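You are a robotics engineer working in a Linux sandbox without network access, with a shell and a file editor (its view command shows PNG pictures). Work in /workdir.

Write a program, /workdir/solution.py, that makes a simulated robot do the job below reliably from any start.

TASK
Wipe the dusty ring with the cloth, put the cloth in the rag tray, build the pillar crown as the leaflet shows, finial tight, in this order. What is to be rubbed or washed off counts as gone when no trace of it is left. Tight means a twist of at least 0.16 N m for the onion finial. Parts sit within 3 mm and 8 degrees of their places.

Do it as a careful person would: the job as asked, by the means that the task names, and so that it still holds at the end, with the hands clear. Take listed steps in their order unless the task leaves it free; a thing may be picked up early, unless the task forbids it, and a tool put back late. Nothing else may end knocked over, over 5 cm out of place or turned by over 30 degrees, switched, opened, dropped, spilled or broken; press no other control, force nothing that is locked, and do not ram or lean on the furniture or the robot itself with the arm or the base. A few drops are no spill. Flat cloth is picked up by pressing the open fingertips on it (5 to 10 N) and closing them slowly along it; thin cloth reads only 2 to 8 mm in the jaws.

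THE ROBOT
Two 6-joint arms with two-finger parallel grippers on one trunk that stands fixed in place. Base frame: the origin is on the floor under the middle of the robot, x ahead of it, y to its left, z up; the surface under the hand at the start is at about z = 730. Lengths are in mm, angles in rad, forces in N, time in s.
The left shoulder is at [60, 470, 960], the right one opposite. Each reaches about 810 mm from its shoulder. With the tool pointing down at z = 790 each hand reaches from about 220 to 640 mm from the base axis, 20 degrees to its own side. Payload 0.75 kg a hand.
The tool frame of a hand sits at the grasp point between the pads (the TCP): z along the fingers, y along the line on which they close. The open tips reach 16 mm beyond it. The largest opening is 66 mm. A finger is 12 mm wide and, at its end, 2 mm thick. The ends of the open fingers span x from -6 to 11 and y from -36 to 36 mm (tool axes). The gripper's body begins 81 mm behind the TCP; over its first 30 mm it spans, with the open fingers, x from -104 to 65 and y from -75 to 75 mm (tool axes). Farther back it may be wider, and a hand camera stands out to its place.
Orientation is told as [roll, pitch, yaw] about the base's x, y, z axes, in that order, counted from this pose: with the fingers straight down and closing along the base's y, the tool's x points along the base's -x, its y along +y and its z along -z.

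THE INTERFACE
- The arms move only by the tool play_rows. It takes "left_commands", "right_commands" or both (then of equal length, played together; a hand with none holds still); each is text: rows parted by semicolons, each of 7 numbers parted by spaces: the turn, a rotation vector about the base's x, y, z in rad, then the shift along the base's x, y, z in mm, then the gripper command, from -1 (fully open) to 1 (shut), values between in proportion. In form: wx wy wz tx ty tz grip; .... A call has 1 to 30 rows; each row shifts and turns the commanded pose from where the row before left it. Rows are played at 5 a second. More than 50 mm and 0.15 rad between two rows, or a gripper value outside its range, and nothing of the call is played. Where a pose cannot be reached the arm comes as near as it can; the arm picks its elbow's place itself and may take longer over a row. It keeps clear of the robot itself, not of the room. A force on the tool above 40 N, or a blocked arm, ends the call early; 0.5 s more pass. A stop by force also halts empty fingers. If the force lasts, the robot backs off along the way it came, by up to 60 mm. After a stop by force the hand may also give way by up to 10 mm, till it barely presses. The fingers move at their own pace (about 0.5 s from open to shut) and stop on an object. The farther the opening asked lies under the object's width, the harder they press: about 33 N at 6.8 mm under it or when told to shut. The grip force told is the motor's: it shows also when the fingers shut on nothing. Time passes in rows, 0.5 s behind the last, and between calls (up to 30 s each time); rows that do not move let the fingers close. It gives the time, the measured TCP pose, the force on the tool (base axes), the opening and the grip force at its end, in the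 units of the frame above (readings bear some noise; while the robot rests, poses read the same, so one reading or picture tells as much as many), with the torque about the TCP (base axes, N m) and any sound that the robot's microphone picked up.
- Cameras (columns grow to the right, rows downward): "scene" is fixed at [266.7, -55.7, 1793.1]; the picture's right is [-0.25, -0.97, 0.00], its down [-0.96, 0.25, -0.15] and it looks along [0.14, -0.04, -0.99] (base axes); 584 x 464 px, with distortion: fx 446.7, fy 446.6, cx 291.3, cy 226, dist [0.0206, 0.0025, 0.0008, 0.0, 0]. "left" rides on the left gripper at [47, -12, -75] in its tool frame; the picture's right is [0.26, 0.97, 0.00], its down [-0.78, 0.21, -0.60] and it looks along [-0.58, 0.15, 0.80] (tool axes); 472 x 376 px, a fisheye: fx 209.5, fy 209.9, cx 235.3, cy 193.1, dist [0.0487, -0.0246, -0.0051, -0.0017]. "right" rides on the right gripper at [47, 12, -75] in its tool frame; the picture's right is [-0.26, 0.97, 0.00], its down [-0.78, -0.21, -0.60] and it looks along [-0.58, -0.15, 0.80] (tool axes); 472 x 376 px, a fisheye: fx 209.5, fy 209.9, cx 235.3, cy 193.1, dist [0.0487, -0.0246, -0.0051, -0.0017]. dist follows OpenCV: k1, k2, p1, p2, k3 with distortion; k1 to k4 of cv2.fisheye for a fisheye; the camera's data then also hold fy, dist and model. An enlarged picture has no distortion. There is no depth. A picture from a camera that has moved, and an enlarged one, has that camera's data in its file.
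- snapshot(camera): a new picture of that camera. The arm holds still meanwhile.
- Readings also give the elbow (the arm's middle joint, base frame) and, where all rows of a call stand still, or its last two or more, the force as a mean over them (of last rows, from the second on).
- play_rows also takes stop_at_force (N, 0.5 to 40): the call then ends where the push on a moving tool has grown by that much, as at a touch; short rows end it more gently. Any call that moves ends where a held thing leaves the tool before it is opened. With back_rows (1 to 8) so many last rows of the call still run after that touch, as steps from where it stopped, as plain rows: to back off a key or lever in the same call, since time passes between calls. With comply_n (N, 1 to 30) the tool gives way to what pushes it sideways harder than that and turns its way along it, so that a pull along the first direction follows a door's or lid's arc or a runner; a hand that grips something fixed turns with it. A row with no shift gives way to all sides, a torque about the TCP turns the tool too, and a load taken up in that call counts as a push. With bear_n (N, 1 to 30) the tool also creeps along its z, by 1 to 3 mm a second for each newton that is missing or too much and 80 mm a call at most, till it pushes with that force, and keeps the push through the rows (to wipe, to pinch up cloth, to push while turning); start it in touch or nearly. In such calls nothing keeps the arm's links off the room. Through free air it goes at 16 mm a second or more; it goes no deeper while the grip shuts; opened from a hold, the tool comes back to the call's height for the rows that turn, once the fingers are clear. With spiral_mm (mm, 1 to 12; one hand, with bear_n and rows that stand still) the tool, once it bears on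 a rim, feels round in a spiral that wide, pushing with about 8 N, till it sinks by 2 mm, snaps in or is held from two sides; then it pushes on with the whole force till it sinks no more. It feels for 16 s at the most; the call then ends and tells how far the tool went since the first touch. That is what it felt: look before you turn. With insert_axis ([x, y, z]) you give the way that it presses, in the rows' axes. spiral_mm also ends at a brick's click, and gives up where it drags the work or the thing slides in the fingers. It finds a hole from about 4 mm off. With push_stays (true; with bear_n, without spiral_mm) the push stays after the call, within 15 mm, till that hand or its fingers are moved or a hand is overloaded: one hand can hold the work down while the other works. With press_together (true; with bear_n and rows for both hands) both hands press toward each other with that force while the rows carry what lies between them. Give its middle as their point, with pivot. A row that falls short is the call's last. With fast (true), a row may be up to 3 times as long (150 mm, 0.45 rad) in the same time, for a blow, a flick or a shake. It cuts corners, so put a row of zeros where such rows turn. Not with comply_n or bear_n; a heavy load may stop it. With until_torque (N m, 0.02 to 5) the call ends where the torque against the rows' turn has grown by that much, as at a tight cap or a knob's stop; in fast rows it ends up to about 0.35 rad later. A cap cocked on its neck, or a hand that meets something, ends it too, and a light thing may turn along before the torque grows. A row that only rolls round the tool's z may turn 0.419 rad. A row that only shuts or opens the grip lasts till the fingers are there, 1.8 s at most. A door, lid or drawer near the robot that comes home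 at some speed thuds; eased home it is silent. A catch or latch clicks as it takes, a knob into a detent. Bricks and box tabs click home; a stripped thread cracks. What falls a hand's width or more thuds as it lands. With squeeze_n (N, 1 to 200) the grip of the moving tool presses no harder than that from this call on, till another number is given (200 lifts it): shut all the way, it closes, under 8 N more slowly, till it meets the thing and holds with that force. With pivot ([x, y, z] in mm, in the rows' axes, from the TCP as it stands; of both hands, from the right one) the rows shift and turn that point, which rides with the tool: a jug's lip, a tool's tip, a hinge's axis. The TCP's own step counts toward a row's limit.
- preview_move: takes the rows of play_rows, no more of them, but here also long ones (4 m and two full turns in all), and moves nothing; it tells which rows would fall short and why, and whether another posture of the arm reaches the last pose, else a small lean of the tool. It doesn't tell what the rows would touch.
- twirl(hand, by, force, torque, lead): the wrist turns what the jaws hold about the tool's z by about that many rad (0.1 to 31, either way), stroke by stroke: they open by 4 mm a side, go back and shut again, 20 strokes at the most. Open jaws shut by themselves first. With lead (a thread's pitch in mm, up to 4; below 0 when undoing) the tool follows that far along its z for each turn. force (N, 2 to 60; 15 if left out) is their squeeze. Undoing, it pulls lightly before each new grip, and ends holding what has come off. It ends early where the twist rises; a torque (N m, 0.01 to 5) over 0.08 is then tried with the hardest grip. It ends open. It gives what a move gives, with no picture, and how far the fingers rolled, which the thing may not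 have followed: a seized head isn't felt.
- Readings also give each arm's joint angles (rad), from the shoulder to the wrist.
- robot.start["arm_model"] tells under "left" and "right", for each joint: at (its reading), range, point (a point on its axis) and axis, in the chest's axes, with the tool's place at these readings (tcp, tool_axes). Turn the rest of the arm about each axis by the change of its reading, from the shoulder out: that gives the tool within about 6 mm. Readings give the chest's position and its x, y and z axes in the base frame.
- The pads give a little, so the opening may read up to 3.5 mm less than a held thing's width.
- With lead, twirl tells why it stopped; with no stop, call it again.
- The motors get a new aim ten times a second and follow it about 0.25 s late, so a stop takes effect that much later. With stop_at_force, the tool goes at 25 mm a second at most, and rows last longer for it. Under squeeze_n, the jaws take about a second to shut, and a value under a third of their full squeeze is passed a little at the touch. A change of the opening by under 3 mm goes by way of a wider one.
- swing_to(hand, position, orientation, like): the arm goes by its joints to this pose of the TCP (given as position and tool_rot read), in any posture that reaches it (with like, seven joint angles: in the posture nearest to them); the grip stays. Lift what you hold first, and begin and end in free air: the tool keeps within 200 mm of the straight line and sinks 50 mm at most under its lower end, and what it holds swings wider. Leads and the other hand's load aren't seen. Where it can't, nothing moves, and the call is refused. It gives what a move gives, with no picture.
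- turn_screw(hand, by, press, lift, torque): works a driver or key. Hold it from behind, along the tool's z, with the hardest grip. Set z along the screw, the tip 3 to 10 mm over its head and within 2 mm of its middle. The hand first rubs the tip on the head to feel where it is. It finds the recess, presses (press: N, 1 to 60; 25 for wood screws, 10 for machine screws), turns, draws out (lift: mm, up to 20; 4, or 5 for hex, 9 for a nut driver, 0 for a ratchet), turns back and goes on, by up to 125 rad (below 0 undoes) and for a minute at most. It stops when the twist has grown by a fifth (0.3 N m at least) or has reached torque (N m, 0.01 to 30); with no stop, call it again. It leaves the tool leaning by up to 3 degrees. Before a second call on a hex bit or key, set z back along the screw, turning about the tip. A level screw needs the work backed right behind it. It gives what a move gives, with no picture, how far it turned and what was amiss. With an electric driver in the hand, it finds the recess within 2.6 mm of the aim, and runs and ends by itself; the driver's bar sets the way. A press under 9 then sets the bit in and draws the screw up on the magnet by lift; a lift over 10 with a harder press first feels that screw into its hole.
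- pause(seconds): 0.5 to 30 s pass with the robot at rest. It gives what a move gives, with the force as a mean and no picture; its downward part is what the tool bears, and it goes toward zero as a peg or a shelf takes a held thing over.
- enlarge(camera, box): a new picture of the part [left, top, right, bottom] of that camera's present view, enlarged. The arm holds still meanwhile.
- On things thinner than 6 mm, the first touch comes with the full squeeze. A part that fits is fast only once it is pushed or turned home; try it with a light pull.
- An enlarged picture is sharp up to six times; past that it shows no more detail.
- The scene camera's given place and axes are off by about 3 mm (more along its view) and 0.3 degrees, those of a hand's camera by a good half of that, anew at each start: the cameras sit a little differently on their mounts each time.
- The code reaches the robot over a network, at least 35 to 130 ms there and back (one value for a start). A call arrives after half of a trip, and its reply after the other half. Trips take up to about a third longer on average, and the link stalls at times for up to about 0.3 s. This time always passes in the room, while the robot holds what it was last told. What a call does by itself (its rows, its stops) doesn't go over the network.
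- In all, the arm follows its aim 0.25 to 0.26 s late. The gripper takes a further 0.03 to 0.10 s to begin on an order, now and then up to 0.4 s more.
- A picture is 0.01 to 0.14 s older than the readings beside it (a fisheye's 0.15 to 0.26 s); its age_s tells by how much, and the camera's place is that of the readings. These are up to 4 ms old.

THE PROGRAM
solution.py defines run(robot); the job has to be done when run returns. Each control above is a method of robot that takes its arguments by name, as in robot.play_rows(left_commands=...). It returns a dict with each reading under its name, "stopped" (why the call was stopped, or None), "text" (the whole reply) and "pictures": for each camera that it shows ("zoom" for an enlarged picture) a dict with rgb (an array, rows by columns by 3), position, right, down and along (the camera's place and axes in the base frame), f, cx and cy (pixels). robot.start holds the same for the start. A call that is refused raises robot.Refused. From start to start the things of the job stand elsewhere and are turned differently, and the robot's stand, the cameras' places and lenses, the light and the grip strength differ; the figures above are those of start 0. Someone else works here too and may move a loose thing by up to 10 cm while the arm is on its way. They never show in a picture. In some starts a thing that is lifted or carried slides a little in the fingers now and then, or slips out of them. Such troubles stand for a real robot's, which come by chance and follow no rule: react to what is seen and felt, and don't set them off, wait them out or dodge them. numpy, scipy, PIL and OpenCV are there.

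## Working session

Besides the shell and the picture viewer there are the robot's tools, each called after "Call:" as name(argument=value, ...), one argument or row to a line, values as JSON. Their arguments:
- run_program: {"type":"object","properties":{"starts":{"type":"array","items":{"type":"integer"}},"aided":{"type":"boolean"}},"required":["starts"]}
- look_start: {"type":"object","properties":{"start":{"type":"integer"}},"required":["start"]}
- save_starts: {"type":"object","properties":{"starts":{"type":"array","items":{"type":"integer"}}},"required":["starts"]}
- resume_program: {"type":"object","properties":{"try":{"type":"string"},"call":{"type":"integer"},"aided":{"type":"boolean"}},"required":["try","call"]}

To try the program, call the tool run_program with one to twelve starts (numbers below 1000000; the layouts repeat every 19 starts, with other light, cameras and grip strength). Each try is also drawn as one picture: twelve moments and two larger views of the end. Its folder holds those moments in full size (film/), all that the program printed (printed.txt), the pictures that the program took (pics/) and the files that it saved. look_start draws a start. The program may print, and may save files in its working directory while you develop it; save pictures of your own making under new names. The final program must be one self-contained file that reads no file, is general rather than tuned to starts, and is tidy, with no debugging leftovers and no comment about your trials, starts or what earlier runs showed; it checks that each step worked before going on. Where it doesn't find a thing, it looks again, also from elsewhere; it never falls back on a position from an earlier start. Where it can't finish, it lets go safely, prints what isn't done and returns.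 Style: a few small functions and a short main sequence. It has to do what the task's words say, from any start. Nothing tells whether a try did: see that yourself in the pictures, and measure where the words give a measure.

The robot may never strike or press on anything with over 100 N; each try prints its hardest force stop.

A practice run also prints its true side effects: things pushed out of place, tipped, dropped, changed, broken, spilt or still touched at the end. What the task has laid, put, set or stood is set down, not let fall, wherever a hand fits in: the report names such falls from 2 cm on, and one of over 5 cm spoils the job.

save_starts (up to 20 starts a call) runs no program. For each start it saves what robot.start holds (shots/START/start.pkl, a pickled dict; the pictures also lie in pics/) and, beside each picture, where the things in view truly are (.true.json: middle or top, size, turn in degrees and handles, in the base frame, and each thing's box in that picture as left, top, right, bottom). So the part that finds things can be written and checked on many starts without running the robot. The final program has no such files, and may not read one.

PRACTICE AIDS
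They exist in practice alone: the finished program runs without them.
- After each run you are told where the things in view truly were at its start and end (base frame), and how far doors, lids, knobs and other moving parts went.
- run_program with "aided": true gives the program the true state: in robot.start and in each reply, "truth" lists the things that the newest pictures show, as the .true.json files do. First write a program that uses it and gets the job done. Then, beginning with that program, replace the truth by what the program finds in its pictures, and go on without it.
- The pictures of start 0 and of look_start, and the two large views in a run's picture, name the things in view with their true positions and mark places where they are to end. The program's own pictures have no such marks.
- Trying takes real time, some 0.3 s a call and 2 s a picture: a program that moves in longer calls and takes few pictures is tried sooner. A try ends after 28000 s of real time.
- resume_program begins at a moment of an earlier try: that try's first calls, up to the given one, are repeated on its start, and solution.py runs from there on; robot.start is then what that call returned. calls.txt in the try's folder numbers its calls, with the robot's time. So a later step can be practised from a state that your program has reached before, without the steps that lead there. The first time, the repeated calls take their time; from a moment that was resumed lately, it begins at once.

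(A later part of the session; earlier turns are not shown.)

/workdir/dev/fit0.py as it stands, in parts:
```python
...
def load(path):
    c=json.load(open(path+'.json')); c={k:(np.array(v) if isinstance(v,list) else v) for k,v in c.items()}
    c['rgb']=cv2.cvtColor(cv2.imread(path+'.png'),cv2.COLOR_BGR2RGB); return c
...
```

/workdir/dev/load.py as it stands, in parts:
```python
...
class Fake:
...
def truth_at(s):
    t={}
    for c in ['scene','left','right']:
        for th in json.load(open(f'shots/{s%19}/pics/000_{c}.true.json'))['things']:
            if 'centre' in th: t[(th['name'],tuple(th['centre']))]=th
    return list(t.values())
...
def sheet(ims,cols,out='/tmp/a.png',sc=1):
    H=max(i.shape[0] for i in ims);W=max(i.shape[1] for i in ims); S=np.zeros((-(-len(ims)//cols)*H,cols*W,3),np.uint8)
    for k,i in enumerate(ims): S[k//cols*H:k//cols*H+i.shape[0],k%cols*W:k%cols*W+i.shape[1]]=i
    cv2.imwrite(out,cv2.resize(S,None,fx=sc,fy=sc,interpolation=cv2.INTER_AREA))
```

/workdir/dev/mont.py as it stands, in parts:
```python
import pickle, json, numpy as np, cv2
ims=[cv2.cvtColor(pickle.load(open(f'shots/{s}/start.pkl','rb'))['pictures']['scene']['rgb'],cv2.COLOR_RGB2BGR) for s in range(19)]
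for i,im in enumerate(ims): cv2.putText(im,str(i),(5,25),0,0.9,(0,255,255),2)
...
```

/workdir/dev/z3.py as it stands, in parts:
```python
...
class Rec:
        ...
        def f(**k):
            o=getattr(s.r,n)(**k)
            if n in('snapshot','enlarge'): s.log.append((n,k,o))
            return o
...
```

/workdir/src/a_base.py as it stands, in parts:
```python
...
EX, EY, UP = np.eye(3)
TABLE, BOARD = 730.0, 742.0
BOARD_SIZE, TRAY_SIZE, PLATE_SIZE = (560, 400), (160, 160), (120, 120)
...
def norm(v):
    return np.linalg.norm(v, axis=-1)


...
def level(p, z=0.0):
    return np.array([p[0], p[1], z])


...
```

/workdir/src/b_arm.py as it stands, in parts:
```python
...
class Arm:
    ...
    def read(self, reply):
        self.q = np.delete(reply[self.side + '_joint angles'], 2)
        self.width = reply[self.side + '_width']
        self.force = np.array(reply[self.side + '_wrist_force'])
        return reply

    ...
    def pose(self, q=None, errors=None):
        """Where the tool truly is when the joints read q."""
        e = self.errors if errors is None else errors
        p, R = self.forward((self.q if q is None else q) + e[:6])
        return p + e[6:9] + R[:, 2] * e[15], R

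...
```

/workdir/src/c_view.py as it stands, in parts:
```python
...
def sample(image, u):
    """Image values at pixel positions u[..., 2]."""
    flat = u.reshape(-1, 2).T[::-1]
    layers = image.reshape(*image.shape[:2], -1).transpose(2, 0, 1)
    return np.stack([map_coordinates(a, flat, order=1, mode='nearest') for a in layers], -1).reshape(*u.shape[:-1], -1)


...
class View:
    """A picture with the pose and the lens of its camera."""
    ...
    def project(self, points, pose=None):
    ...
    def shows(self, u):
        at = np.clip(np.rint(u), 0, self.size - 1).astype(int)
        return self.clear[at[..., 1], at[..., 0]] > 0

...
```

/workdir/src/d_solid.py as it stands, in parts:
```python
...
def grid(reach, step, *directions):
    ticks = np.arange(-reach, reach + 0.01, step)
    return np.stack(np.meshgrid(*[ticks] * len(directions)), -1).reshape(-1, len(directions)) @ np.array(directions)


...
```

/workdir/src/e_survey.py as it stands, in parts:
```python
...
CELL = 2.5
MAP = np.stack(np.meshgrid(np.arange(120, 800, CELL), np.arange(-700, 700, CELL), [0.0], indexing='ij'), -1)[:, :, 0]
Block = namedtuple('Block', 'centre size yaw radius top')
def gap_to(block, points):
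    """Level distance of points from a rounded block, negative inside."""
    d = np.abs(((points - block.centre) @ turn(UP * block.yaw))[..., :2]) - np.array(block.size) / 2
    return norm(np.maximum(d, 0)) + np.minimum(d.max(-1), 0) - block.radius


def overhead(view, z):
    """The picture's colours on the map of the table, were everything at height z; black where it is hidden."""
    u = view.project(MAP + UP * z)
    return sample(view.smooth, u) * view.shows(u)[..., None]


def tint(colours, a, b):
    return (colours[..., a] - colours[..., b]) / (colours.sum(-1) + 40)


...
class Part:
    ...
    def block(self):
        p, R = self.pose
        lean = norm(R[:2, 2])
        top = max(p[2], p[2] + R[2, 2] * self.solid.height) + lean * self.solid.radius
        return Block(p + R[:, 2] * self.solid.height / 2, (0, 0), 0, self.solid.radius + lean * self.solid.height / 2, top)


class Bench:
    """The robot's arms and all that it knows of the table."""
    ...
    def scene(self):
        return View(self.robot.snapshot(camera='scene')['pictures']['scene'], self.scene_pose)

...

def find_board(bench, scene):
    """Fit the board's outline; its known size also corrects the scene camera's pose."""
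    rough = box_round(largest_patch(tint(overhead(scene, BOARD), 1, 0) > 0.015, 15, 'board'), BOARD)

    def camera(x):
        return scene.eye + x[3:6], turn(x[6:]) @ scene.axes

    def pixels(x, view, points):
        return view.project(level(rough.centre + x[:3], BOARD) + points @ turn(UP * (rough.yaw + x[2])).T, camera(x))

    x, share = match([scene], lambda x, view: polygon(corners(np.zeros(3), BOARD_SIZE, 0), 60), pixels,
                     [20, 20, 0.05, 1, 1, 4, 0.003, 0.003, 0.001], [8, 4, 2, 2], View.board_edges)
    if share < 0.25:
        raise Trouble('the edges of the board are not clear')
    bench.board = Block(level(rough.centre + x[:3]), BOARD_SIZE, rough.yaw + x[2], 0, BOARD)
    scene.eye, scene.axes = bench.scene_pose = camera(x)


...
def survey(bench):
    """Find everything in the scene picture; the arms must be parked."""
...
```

```bash
cd /workdir; cat >> dev/load.py <<'E'
class Replay:
    def __init__(s,d):
        s.start,s.log=pickle.load(open(d+'/rec.pkl','rb'))
    def snapshot(s,camera): return s.log[0][2]
    def enlarge(s,camera,box): return min((l for l in s.log if l[0]=='enlarge'),key=lambda l:np.abs(np.subtract(l[1]['box'],box)).sum())[2]
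E
cat > /tmp/t.py <<'E'
exec(open('/workdir/dev/load.py').read())
import time
LOG=[]
def DEBUG(*a): LOG.append(a)
for d in sorted(glob.glob('runs/020_*')):
    s=int(d.split('start')[1]); b=Bench(Replay(d)); LOG.clear()
    t0=time.time(); T=truth_at(s); e=[]
    try: survey(b)
    except Trouble as x: print(s,x); continue
    for p in b.parts:
        c=[t['centre'] for t in T if p.name.split()[-1] in t['name'] and (p.name.split()[0] in t['name'] or 'ring' not in p.name)]
        e.append(min(norm((p.block().centre-x)[:2]) for x in c) if p.pose else -1)
    for n,x in(('plate',b.plate),('tray',b.tray),('cloth',b.cloth)): e.append(min(norm((x.centre-t['centre'])[:2]) for t in T if n in t['name']))
    print(s,len(LOG[-1][0]),np.round(e),round(time.time()-t0,1),b.scene_pose[0].round())
    if 1:
      for sp,row,fin in zip(*LOG[-1],LOG):
        t=min(T,key=lambda t:norm((sp-t['centre'])[:2]))
        print('   ',t['name'][:12].ljust(12),round(norm((sp-t['centre'])[:2])),np.round([f.quality for f in row],2)[[0,1,2,4,5]],np.round(fin[0],2))
E
python3 /tmp/t.py
```

```text
190 6 [ 5.  5.  6.  5.  5.  6.  5.  4. 18.] 11.2 [ 214. -325. 1730.]
    onion finial 7 [0.13 0.13 0.13 0.13 0.49] [0.03 1.02]
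    ribbed globe 9 [0.21 0.2  0.52 0.15 0.22] [0.02 0.81]
    dusty ring   14 [0.56 0.38 0.39 0.53 0.44] [0.02 1.67]
    brass band   7 [0.05 0.58 0.08 0.2  0.09] [0.26 0.94]
    brass band   4 [0.01 0.57 0.   0.18 0.02] [0.28 0.99]
    bright ring  4 [0.25 0.26 0.18 0.49 0.28] [0.01 0.83]
191 6 [ 3.  4.  4.  3.  2.  4.  6.  2. 20.] 10.3 [ 231. -118. 1762.]
    ribbed globe 3 [0.19 0.18 0.48 0.17 0.2 ] [0.07 0.89]
    onion finial 5 [0.13 0.11 0.13 0.12 0.44] [0.07 1.  ]
    dusty ring   9 [0.55 0.34 0.38 0.52 0.4 ] [0.06 1.76]
    bright ring  6 [0.27 0.28 0.24 0.48 0.24] [0.06 0.85]
    brass band   4 [0.02 0.5  0.05 0.13 0.02] [0.32 0.49]
    brass band   5 [ 0.01  0.48  0.08  0.14 -0.03] [0.3  0.57]
192 6 [ 2.  2.  2.  2.  3.  2.  2.  3. 18.] 12.1 [ 120.   46. 1760.]
    onion finial 3 [0.09 0.08 0.12 0.09 0.39] [0.05 0.91]
    ribbed globe 11 [0.15 0.27 0.42 0.13 0.19] [0.03 0.74]
    dusty ring   8 [0.55 0.38 0.39 0.49 0.38] [0.05 1.72]
    bright ring  1 [0.1  0.21 0.1  0.35 0.14] [0.05 1.06]
    brass band   1 [-0.02  0.55  0.03  0.12 -0.02] [0.28 0.71]
    brass band   2 [-0.    0.5  -0.01  0.11 -0.05] [0.3  0.53]
193 6 [ 1.  1.  2.  1.  2.  1.  1.  3. 16.] 9.2 [ 100.  -57. 1892.]
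    ribbed globe 9 [0.13 0.18 0.3  0.17 0.16] [0.04 0.88]
    onion finial 3 [0.08 0.06 0.08 0.1  0.4 ] [0.05 1.07]
    dusty ring   5 [0.56 0.28 0.4  0.5  0.47] [0.04 1.73]
    bright ring  2 [0.21 0.31 0.16 0.47 0.27] [0.02 0.74]
    brass band   1 [-0.01  0.53  0.02  0.13 -0.02] [0.3  0.63]
    brass band   2 [0.01 0.58 0.03 0.16 0.01] [0.28 0.96]
194 6 [ 8.  9.  8.  8.  8.  7.  8.  7. 22.] 9.1 [ 208. -106. 1772.]
    onion finial 5 [0.18 0.13 0.19 0.14 0.47] [0.03 0.95]
    dusty ring   16 [0.56 0.41 0.39 0.53 0.44] [0.03 1.72]
    bright ring  11 [0.28 0.39 0.2  0.5  0.29] [0.02 0.93]
    brass band   10 [-0.    0.52  0.09  0.12 -0.03] [0.3  0.54]
    brass band   8 [-0.    0.57  0.04  0.18  0.01] [0.26 0.76]
    ribbed globe 8 [0.3  0.32 0.52 0.22 0.32] [0.   0.71]
195 9 [ 1.  1.  2.  2.  2.  1.  2.  2. 17.] 16.5 [ 223. -101. 1802.]
    dusty ring   3 [0.56 0.39 0.41 0.52 0.44] [0.08 1.7 ]
    onion finial 3 [0.14 0.13 0.11 0.12 0.48] [0.09 0.96]
    ribbed globe 8 [0.24 0.26 0.5  0.2  0.26] [0.07 0.71]
    bright ring  1 [0.26 0.44 0.18 0.52 0.32] [0.07 1.06]
    brass band   3 [0.01 0.59 0.03 0.19 0.03] [0.3  1.41]
    brass band   0 [ 0.02  0.51  0.11  0.16 -0.03] [0.34 0.61]
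    bright ring  111 [-0.23 -0.18 -0.17 -0.2  -0.18] [0.12 0.76]
    rag tray     101 [-0.08  0.11  0.04 -0.02 -0.01] [0.34 1.37]
    bright ring  75 [-0.19 -0.18 -0.16 -0.2  -0.16] [0.04 0.97]
196 7 [ 2.  2.  1.  1.  2.  2.  1.  3. 15.] 11.8 [ 199.  -24. 1787.]
    ribbed globe 7 [0.15 0.23 0.45 0.19 0.15] [0.07 0.87]
    dusty ring   3 [0.56 0.37 0.41 0.5  0.44] [0.07 1.65]
    onion finial 2 [0.13 0.07 0.1  0.16 0.47] [0.06 0.93]
    bright ring  3 [0.29 0.48 0.23 0.55 0.45] [0.05 1.22]
    brass band   2 [-0.    0.49 -0.    0.13 -0.03] [0.32 0.53]
    brass band   2 [ 0.01  0.57  0.02  0.16 -0.01] [0.31 0.85]
    bright ring  53 [-0.08  0.09 -0.07  0.01 -0.02] [0.2  1.67]
197 the edges of the board are not clear
198 9 [ 4.  3.  3.  3.  4.  3.  4.  4. 15.] 15.5 [ 292.  114. 1778.]
    onion finial 3 [0.19 0.13 0.19 0.14 0.45] [0.04 0.95]
    dusty ring   1 [0.57 0.3  0.5  0.53 0.46] [0.03 1.8 ]
    brass band   2 [0.02 0.58 0.05 0.19 0.02] [0.29 0.97]
    ribbed globe 4 [0.29 0.39 0.52 0.25 0.25] [0.02 0.87]
    brass band   2 [ 0.02  0.52 -0.    0.16  0.  ] [0.26 0.53]
    bright ring  4 [0.25 0.31 0.19 0.53 0.31] [0.02 0.75]
    ribbed globe 134 [-0.21 -0.16 -0.19 -0.18 -0.16] [0.07 0.87]
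    ribbed globe 85 [-0.23 -0.19 -0.2  -0.22 -0.19] [0.07 0.88]
    ribbed globe 91 [-0.25 -0.2  -0.22 -0.23 -0.21] [-0.01  1.03]
205 9 [ 4.  3.  4.  4.  4.  3.  3.  5. 16.] 15.5 [  15. -343. 2071.]
    ribbed globe 11 [0.17 0.14 0.42 0.16 0.17] [0.04 0.81]
    onion finial 17 [0.1  0.11 0.2  0.12 0.41] [0.04 1.09]
    dusty ring   7 [0.56 0.37 0.4  0.54 0.44] [0.04 1.68]
    bright ring  4 [0.24 0.33 0.22 0.48 0.27] [0.03 0.8 ]
    brass band   3 [ 0.    0.51  0.09  0.09 -0.04] [0.29 0.54]
    brass band   4 [ 0.    0.54  0.04  0.16 -0.  ] [0.27 0.74]
    ribbed globe 87 [-0.06  0.   -0.01 -0.06 -0.06] [0.03 1.95]
    ribbed globe 128 [-0.01 -0.02 -0.08 -0.02 -0.11] [0.03 2.03]
    pillar plate 83 [-0.05  0.1  -0.02 -0.02 -0.07] [0.02 1.04]
206 6 [ 1.  1.  2.  2.  2.  2.  2.  1. 18.] 9.0 [ 243. -117. 1759.]
    onion finial 3 [0.15 0.14 0.15 0.12 0.42] [0.03 0.93]
    ribbed globe 8 [0.17 0.23 0.35 0.17 0.18] [0.01 0.82]
    dusty ring   5 [0.55 0.26 0.36 0.49 0.44] [0.01 1.73]
    brass band   2 [0.01 0.56 0.02 0.17 0.  ] [0.28 0.82]
    brass band   2 [-0.    0.51 -0.02  0.12 -0.03] [0.25 0.54]
    bright ring  9 [0.27 0.45 0.18 0.5  0.38] [-0.    1.08]
208 8 [ 2.  2.  3.  2.  2.  2.  3.  2. 17.] 11.3 [ -18. -594. 1710.]
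    ribbed globe 15 [0.04 0.21 0.39 0.04 0.09] [0.04 0.96]
    dusty ring   11 [0.53 0.37 0.23 0.36 0.15] [0.05 1.54]
    onion finial 3 [0.09 0.08 0.15 0.09 0.41] [0.03 1.1 ]
    brass band   6 [ 0.    0.5   0.05  0.11 -0.03] [0.24 0.71]
    brass band   7 [0.06 0.49 0.21 0.19 0.04] [0.26 0.47]
    bright ring  5 [0.23 0.31 0.16 0.42 0.16] [0.03 0.7 ]
    ribbed globe 74 [-0.21 -0.07 -0.2  -0.19 -0.18] [0.01 1.05]
    brass band   86 [-0.24 -0.18 -0.23 -0.23 -0.23] [0.01 1.04]
```

```bash
cd /workdir; ls runs/020_start197/pics; python3 -c "
import cv2,glob
im=cv2.imread(sorted(glob.glob('runs/020_start197/pics/*scene.png'))[-1]); cv2.imwrite('/tmp/b.png',cv2.resize(im,None,fx=1.6,fy=1.6))"
```

```text
000_left.json
000_left.png
000_right.json
000_right.png
000_scene.json
000_scene.png
004_scene.json
004_scene.png
```

View /tmp/b.png

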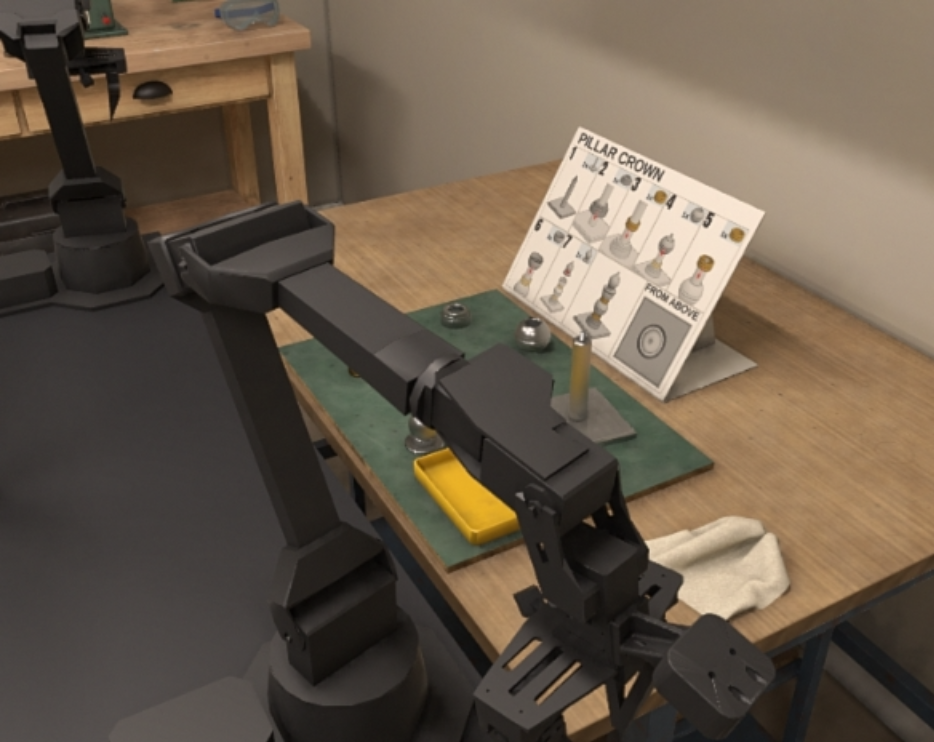

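Call:
save_starts(
  starts=[300,301,302,303,304,305,306,307,308,309,310,311,312,313,314,315,316,317,318,319],
)

```text
shots/300: start.pkl, pics/000_scene.true.json, pics/000_right.true.json, pics/000_left.true.json
shots/301: start.pkl, pics/000_scene.true.json, pics/000_right.true.json, pics/000_left.true.json
shots/302: start.pkl, pics/000_scene.true.json, pics/000_right.true.json, pics/000_left.true.json
shots/303: start.pkl, pics/000_scene.true.json, pics/000_right.true.json, pics/000_left.true.json
shots/304: start.pkl, pics/000_scene.true.json, pics/000_right.true.json, pics/000_left.true.json
shots/305: start.pkl, pics/000_scene.true.json, pics/000_right.true.json, pics/000_left.true.json
shots/306: start.pkl, pics/000_scene.true.json, pics/000_right.true.json, pics/000_left.true.json
shots/307: start.pkl, pics/000_scene.true.json, pics/000_right.true.json, pics/000_left.true.json
shots/308: start.pkl, pics/000_scene.true.json, pics/000_right.true.json, pics/000_left.true.json
shots/309: start.pkl, pics/000_scene.true.json, pics/000_right.true.json, pics/000_left.true.json
shots/310: start.pkl, pics/000_scene.true.json, pics/000_right.true.json, pics/000_left.true.json
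shots/311: start.pkl, pics/000_scene.true.json, pics/000_right.true.json, pics/000_left.true.json
shots/312: start.pkl, pics/000_scene.true.json, pics/000_right.true.json, pics/000_left.true.json
shots/313: start.pkl, pics/000_scene.true.json, pics/000_right.true.json, pics/000_left.true.json
shots/314: start.pkl, pics/000_scene.true.json, pics/000_right.true.json, pics/000_left.true.json
shots/315: start.pkl, pics/000_scene.true.json, pics/000_right.true.json, pics/000_left.true.json
shots/316: start.pkl, pics/000_scene.true.json, pics/000_right.true.json, pics/000_left.true.json
shots/317: start.pkl, pics/000_scene.true.json, pics/000_right.true.json, pics/000_left.true.json
shots/318: start.pkl, pics/000_scene.true.json, pics/000_right.true.json, pics/000_left.true.json
shots/319: start.pkl, pics/000_scene.true.json, pics/000_right.true.json, pics/000_left.true.json
```

```bash
cd /workdir; cat runs/020_start197/pics/004_scene.json | head -c 600
```

```text
{"position": [-136.5, -1032.0, 1560.3], "right": [0.8715, -0.4904, 0.0], "down": [-0.2607, -0.4632, -0.847], "along": [0.4154, 0.7382, -0.5315], "f": 629.8, "cx": 291.3, "cy": 226.0, "fy": 629.6, "dist": [0.0206, 0.0025, 0.0008, 0.0, 0], "model": "radial", "age_s": 0.073}
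```

Call:
save_starts(
  starts=[320,321,322,323,324,325,326,327,328,329,330,331,332,333,334,335,336,337,338,339],
)

```text
shots/320: start.pkl, pics/000_scene.true.json, pics/000_right.true.json, pics/000_left.true.json
shots/321: start.pkl, pics/000_scene.true.json, pics/000_right.true.json, pics/000_left.true.json
shots/322: start.pkl, pics/000_scene.true.json, pics/000_right.true.json, pics/000_left.true.json
shots/323: start.pkl, pics/000_scene.true.json, pics/000_right.true.json, pics/000_left.true.json
shots/324: start.pkl, pics/000_scene.true.json, pics/000_right.true.json, pics/000_left.true.json
shots/325: start.pkl, pics/000_scene.true.json, pics/000_right.true.json, pics/000_left.true.json
shots/326: start.pkl, pics/000_scene.true.json, pics/000_right.true.json, pics/000_left.true.json
shots/327: start.pkl, pics/000_scene.true.json, pics/000_right.true.json, pics/000_left.true.json
shots/328: start.pkl, pics/000_scene.true.json, pics/000_right.true.json, pics/000_left.true.json
shots/329: start.pkl, pics/000_scene.true.json, pics/000_right.true.json, pics/000_left.true.json
shots/330: start.pkl, pics/000_scene.true.json, pics/000_right.true.json, pics/000_left.true.json
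shots/331: start.pkl, pics/000_scene.true.json, pics/000_right.true.json, pics/000_left.true.json
shots/332: start.pkl, pics/000_scene.true.json, pics/000_right.true.json, pics/000_left.true.json
shots/333: start.pkl, pics/000_scene.true.json, pics/000_right.true.json, pics/000_left.true.json
shots/334: start.pkl, pics/000_scene.true.json, pics/000_right.true.json, pics/000_left.true.json
shots/335: start.pkl, pics/000_scene.true.json, pics/000_right.true.json, pics/000_left.true.json
shots/336: start.pkl, pics/000_scene.true.json, pics/000_right.true.json, pics/000_left.true.json
shots/337: start.pkl, pics/000_scene.true.json, pics/000_right.true.json, pics/000_left.true.json
shots/338: start.pkl, pics/000_scene.true.json, pics/000_right.true.json, pics/000_left.true.json
shots/339: start.pkl, pics/000_scene.true.json, pics/000_right.true.json, pics/000_left.true.json
```

Call:
save_starts(
  starts=[340,341,342,343,344,345,346,347,348,349,350,351,352,353,354,355,356,357,358,359],
)

```text
shots/340: start.pkl, pics/000_scene.true.json, pics/000_right.true.json, pics/000_left.true.json
shots/341: start.pkl, pics/000_scene.true.json, pics/000_right.true.json, pics/000_left.true.json
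shots/342: start.pkl, pics/000_scene.true.json, pics/000_right.true.json, pics/000_left.true.json
shots/343: start.pkl, pics/000_scene.true.json, pics/000_right.true.json, pics/000_left.true.json
shots/344: start.pkl, pics/000_scene.true.json, pics/000_right.true.json, pics/000_left.true.json
shots/345: start.pkl, pics/000_scene.true.json, pics/000_right.true.json, pics/000_left.true.json
shots/346: start.pkl, pics/000_scene.true.json, pics/000_right.true.json, pics/000_left.true.json
shots/347: start.pkl, pics/000_scene.true.json, pics/000_right.true.json, pics/000_left.true.json
shots/348: start.pkl, pics/000_scene.true.json, pics/000_right.true.json, pics/000_left.true.json
shots/349: start.pkl, pics/000_scene.true.json, pics/000_right.true.json, pics/000_left.true.json
shots/350: start.pkl, pics/000_scene.true.json, pics/000_right.true.json, pics/000_left.true.json
shots/351: start.pkl, pics/000_scene.true.json, pics/000_right.true.json, pics/000_left.true.json
shots/352: start.pkl, pics/000_scene.true.json, pics/000_right.true.json, pics/000_left.true.json
shots/353: start.pkl, pics/000_scene.true.json, pics/000_right.true.json, pics/000_left.true.json
shots/354: start.pkl, pics/000_scene.true.json, pics/000_right.true.json, pics/000_left.true.json
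shots/355: start.pkl, pics/000_scene.true.json, pics/000_right.true.json, pics/000_left.true.json
shots/356: start.pkl, pics/000_scene.true.json, pics/000_right.true.json, pics/000_left.true.json
shots/357: start.pkl, pics/000_scene.true.json, pics/000_right.true.json, pics/000_left.true.json
shots/358: start.pkl, pics/000_scene.true.json, pics/000_right.true.json, pics/000_left.true.json
shots/359: start.pkl, pics/000_scene.true.json, pics/000_right.true.json, pics/000_left.true.json
```

```bash
cd /workdir; python3 - <<'E'
import pickle,numpy as np,cv2
ims=[];o=[]
for s in range(300,360):
    p=pickle.load(open(f'shots/{s}/start.pkl','rb'))['pictures']['scene']
    e=np.round(p['position']).astype(int)
    o.append(f"{s}:{e.tolist()}")
    if abs(e[1])>450 or e[2]<1650 or e[0]>450 or e[0]<-100:
        im=np.asarray(p['rgb'],np.uint8)[...,::-1].copy(); cv2.putText(im,f"{s} {e.tolist()}",(5,25),0,0.8,(0,0,255),2); ims.append(im)
print(' '.join(o),len(ims))
exec(open('dev/load.py').read()); sheet(ims,4,sc=0.6)
E
```

```text
300:[80, -213, 1749] 301:[276, 26, 1754] 302:[420, 749, 1412] 303:[152, -175, 1897] 304:[48, -298, 2070] 305:[298, 132, 1788] 306:[-2, 1381, 1876] 307:[108, 241, 1896] 308:[76, -79, 1747] 309:[142, -19, 1789] 310:[176, -140, 1770] 311:[195, 125, 1958] 312:[175, 155, 1756] 313:[72, -468, 1861] 314:[-4, -93, 2085] 315:[94, -322, 2090] 316:[263, -388, 1725] 317:[196, -195, 1729] 318:[192, -51, 1771] 319:[69, -76, 1770] 320:[-199, 380, 1220] 321:[282, 10, 1810] 322:[120, 27, 1764] 323:[304, 572, 1542] 324:[255, -235, 1738] 325:[128, -56, 1753] 326:[342, -327, 1767] 327:[198, -193, 1761] 328:[158, -163, 1774] 329:[62, -15, 1747] 330:[-29, -187, 2110] 331:[124, -97, 1726] 332:[15, -132, 1840] 333:[121, -42, 2121] 334:[290, -247, 1781] 335:[-88, 287, 2243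] 336:[265, 10, 1770] 337:[74, -147, 2090] 338:[161, -121, 1792] 339:[257, -510, 1822] 340:[125, -102, 1766] 341:[102, -221, 2097] 342:[153, -203, 1749] 343:[303, 79, 1792] 344:[157, 87, 1779] 345:[218, -389, 1730] 346:[15, -295, 2058] 347:[-83, 63, 2082] 348:[7, -266, 2067] 349:[259, -5, 1825] 350:[186, -123, 2105] 351:[69, -439, 1833] 352:[3, 138, 2072] 353:[278, -318, 1760] 354:[237, -179, 1774] 355:[322, -269, 1738] 356:[88, -35, 1743] 357:[112, 7, 1788] 358:[321, -472, 1847] 359:[0, -143, 2091] 7
```

View /tmp/a.png

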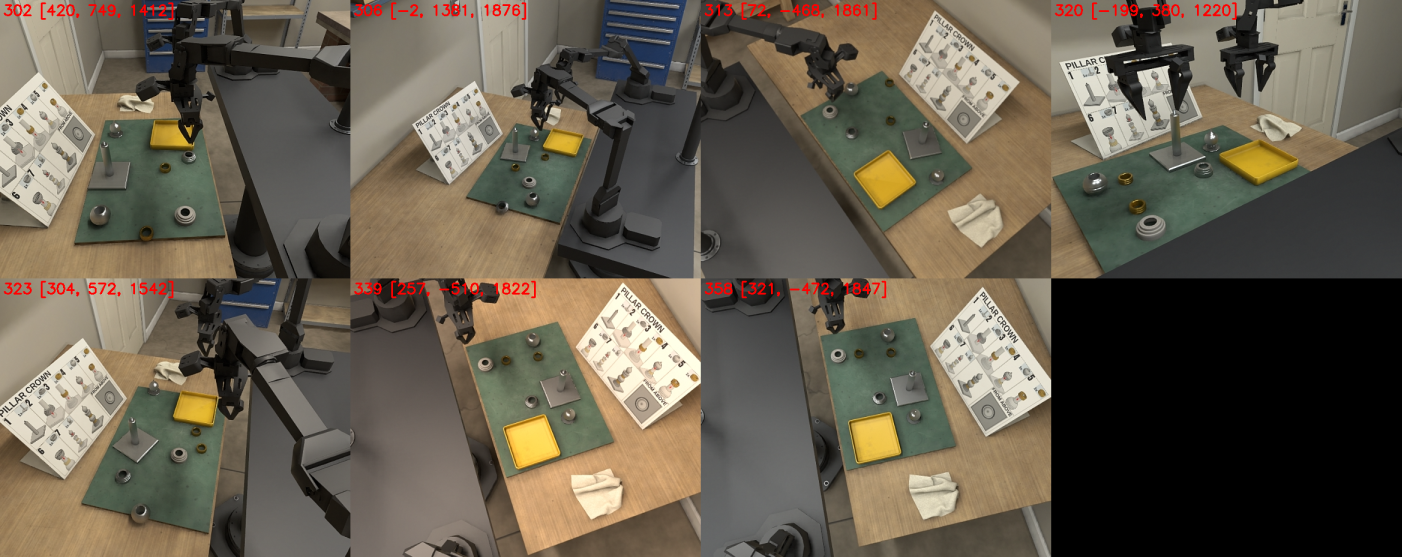

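```bash
cd /workdir
python3 - <<'E'
f='src/e_survey.py'; s=open(f).read()
old=s[s.index("def find_board"):s.index("    def camera(x):")]
new='''def find_board(bench, scene):
    """Fit the board's outline; its known size also corrects the scene camera's pose."""
    colours = overhead([scene], BOARD)
    votes = np.float32(tint(colours, 1, 0) > 0.015) - np.float32(tint(colours, 0, 1) > 0.04)
    rough = best_cover(votes, BOARD_SIZE, range(70, 111, 2), BOARD)

'''
s=s.replace(old,new)
s=s.replace("[8, 4, 2, 2], View.board_edges)","[12, 8, 4, 2, 2], View.board_edges)")
old=s[s.index("def overhead"):s.index("def tint")]
new='''def overhead(views, z):
    """The map of the table in the colours of the nearest view that shows each place at height z; black if none does."""
    colours, nearest = np.zeros(MAP.shape), np.full(MAP.shape[:2], np.inf)
    for view in views:
        u, distance = view.project(MAP + UP * z), norm(MAP - level(view.eye))
        better = view.shows(u) & (distance < nearest)
        colours[better], nearest[better] = sample(view.smooth, u[better]), distance[better]
    return colours


def best_cover(votes, size, yaws, top):
    """The rectangle of that size which covers the most votes on the map."""
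    around, found = grid(norm(size) // (2 * CELL) * CELL, CELL, EY, EX), []
    for yaw in np.radians(yaws):
        inside = gap_to(Block(np.zeros(3), size, yaw, 0, top), around) < 0
        cover = cv2.filter2D(votes, -1, np.float32(inside).reshape(int(len(around) ** 0.5), -1), borderType=cv2.BORDER_CONSTANT)
        found.append((cover.max() / inside.sum(), Block(MAP.reshape(-1, 3)[cover.argmax()], size, yaw, 0, top)))
    return max(found, key=lambda f: f[0])[1]


'''
s=s.replace(old,new)
open(f,'w').write(s)
E
cat > /tmp/t4.py <<'E'
exec(open('/workdir/dev/load.py').read())
import time
_m=match
def match(*a,**k):
    r=_m(*a,**k); match.share=r[1]; return r
B={}
for s in list(range(19))+list(range(300,360)):
    for c in ['scene','left','right']:
        for th in json.load(open(f'shots/{s}/pics/000_{c}.true.json'))['things']:
            if 'board' in th['name'] and 'centre' in th: B[s%19]=th['centre']
o=[]
t0=time.time()
for s in list(range(19))+list(range(300,360))+[197]:
    rb=Fake(s%19 if s==197 else s)
    if s==197: rb.start=Replay('runs/020_start197').start
    b=Bench(rb)
    try: find_board(b,View(rb.start['pictures']['scene']))
    except Trouble as x: print(s,x,match.share); continue
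    d=(b.board.centre-B.get(s%19,b.board.centre))[:2]
    o.append(f"{s}:{norm(d):.0f},{np.degrees(b.board.yaw)-90:.1f},{match.share:.2f}")
print(' '.join(o),time.time()-t0,len(B))
E
python3 /tmp/t4.py
```

```text
0:11,0.0,0.62 1:8,0.3,0.84 2:7,0.0,0.71 3:2,-0.1,0.72 4:11,0.1,0.74 5:7,-0.3,0.76 6:4,-0.0,0.63 7:7,-0.1,0.85 8:2,-0.3,0.80 9:3,-1.1,0.72 10:9,0.0,0.68 11:4,-1.1,0.73 12:9,0.1,0.73 13:2,-0.6,0.76 14:7,0.1,0.74 15:2,-0.1,0.56 16:4,-0.2,0.82 17:4,-0.0,0.77 18:1,0.2,0.78 300:8,0.1,0.63 301:8,-0.1,0.71 302:7,0.1,0.74 303:5,-0.0,0.82 304:1,0.1,0.67 305:8,0.1,0.71 306:9,-0.1,0.78 307:6,-0.1,0.75 308:7,0.1,0.69 309:2,-0.1,0.64 310:7,-0.1,0.78 311:9,-0.1,0.85 312:3,-0.6,0.70 313:6,-0.9,0.84 314:5,-0.2,0.63 315:9,-1.0,0.78 316:6,0.2,0.80 317:3,-0.8,0.70 318:8,0.1,0.74 319:4,0.2,0.57 320:3,0.1,0.58 321:3,0.0,0.73 322:3,0.3,0.76 323:8,-0.0,0.72 324:10,0.5,0.74 325:5,0.3,0.75 326:3,0.1,0.60 327:2,0.2,0.82 328:3,0.0,0.73 329:8,-0.1,0.63 330:7,-0.0,0.68 331:2,-0.4,0.85 332:1,-0.8,0.84 333:3,0.2,0.60 334:5,-1.1,0.71 335:5,0.3,0.77 336:2,-0.2,0.71 337:2,-0.3,0.78 338:8,-0.2,0.62 339:6,-0.0,0.87 340:8,0.0,0.81 341:10,-0.0,0.82 342:1,-0.0,0.65 343:8,0.3,0.83 344:8,0.1,0.58 345:3,-0.0,0.57 346:4,-0.0,0.77 347:7,0.1,0.71 348:6,-0.7,0.72 349:3,0.0,0.72 350:7,-0.2,0.74 351:3,-0.8,0.88 352:1,0.3,0.66 353:6,-1.0,0.64 354:2,0.0,0.72 355:3,-0.6,0.70 356:4,-0.2,0.66 357:9,0.0,0.56 358:5,0.3,0.95 359:12,-0.0,0.81 197:3,-0.0,0.57 116.11634945869446 19
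```

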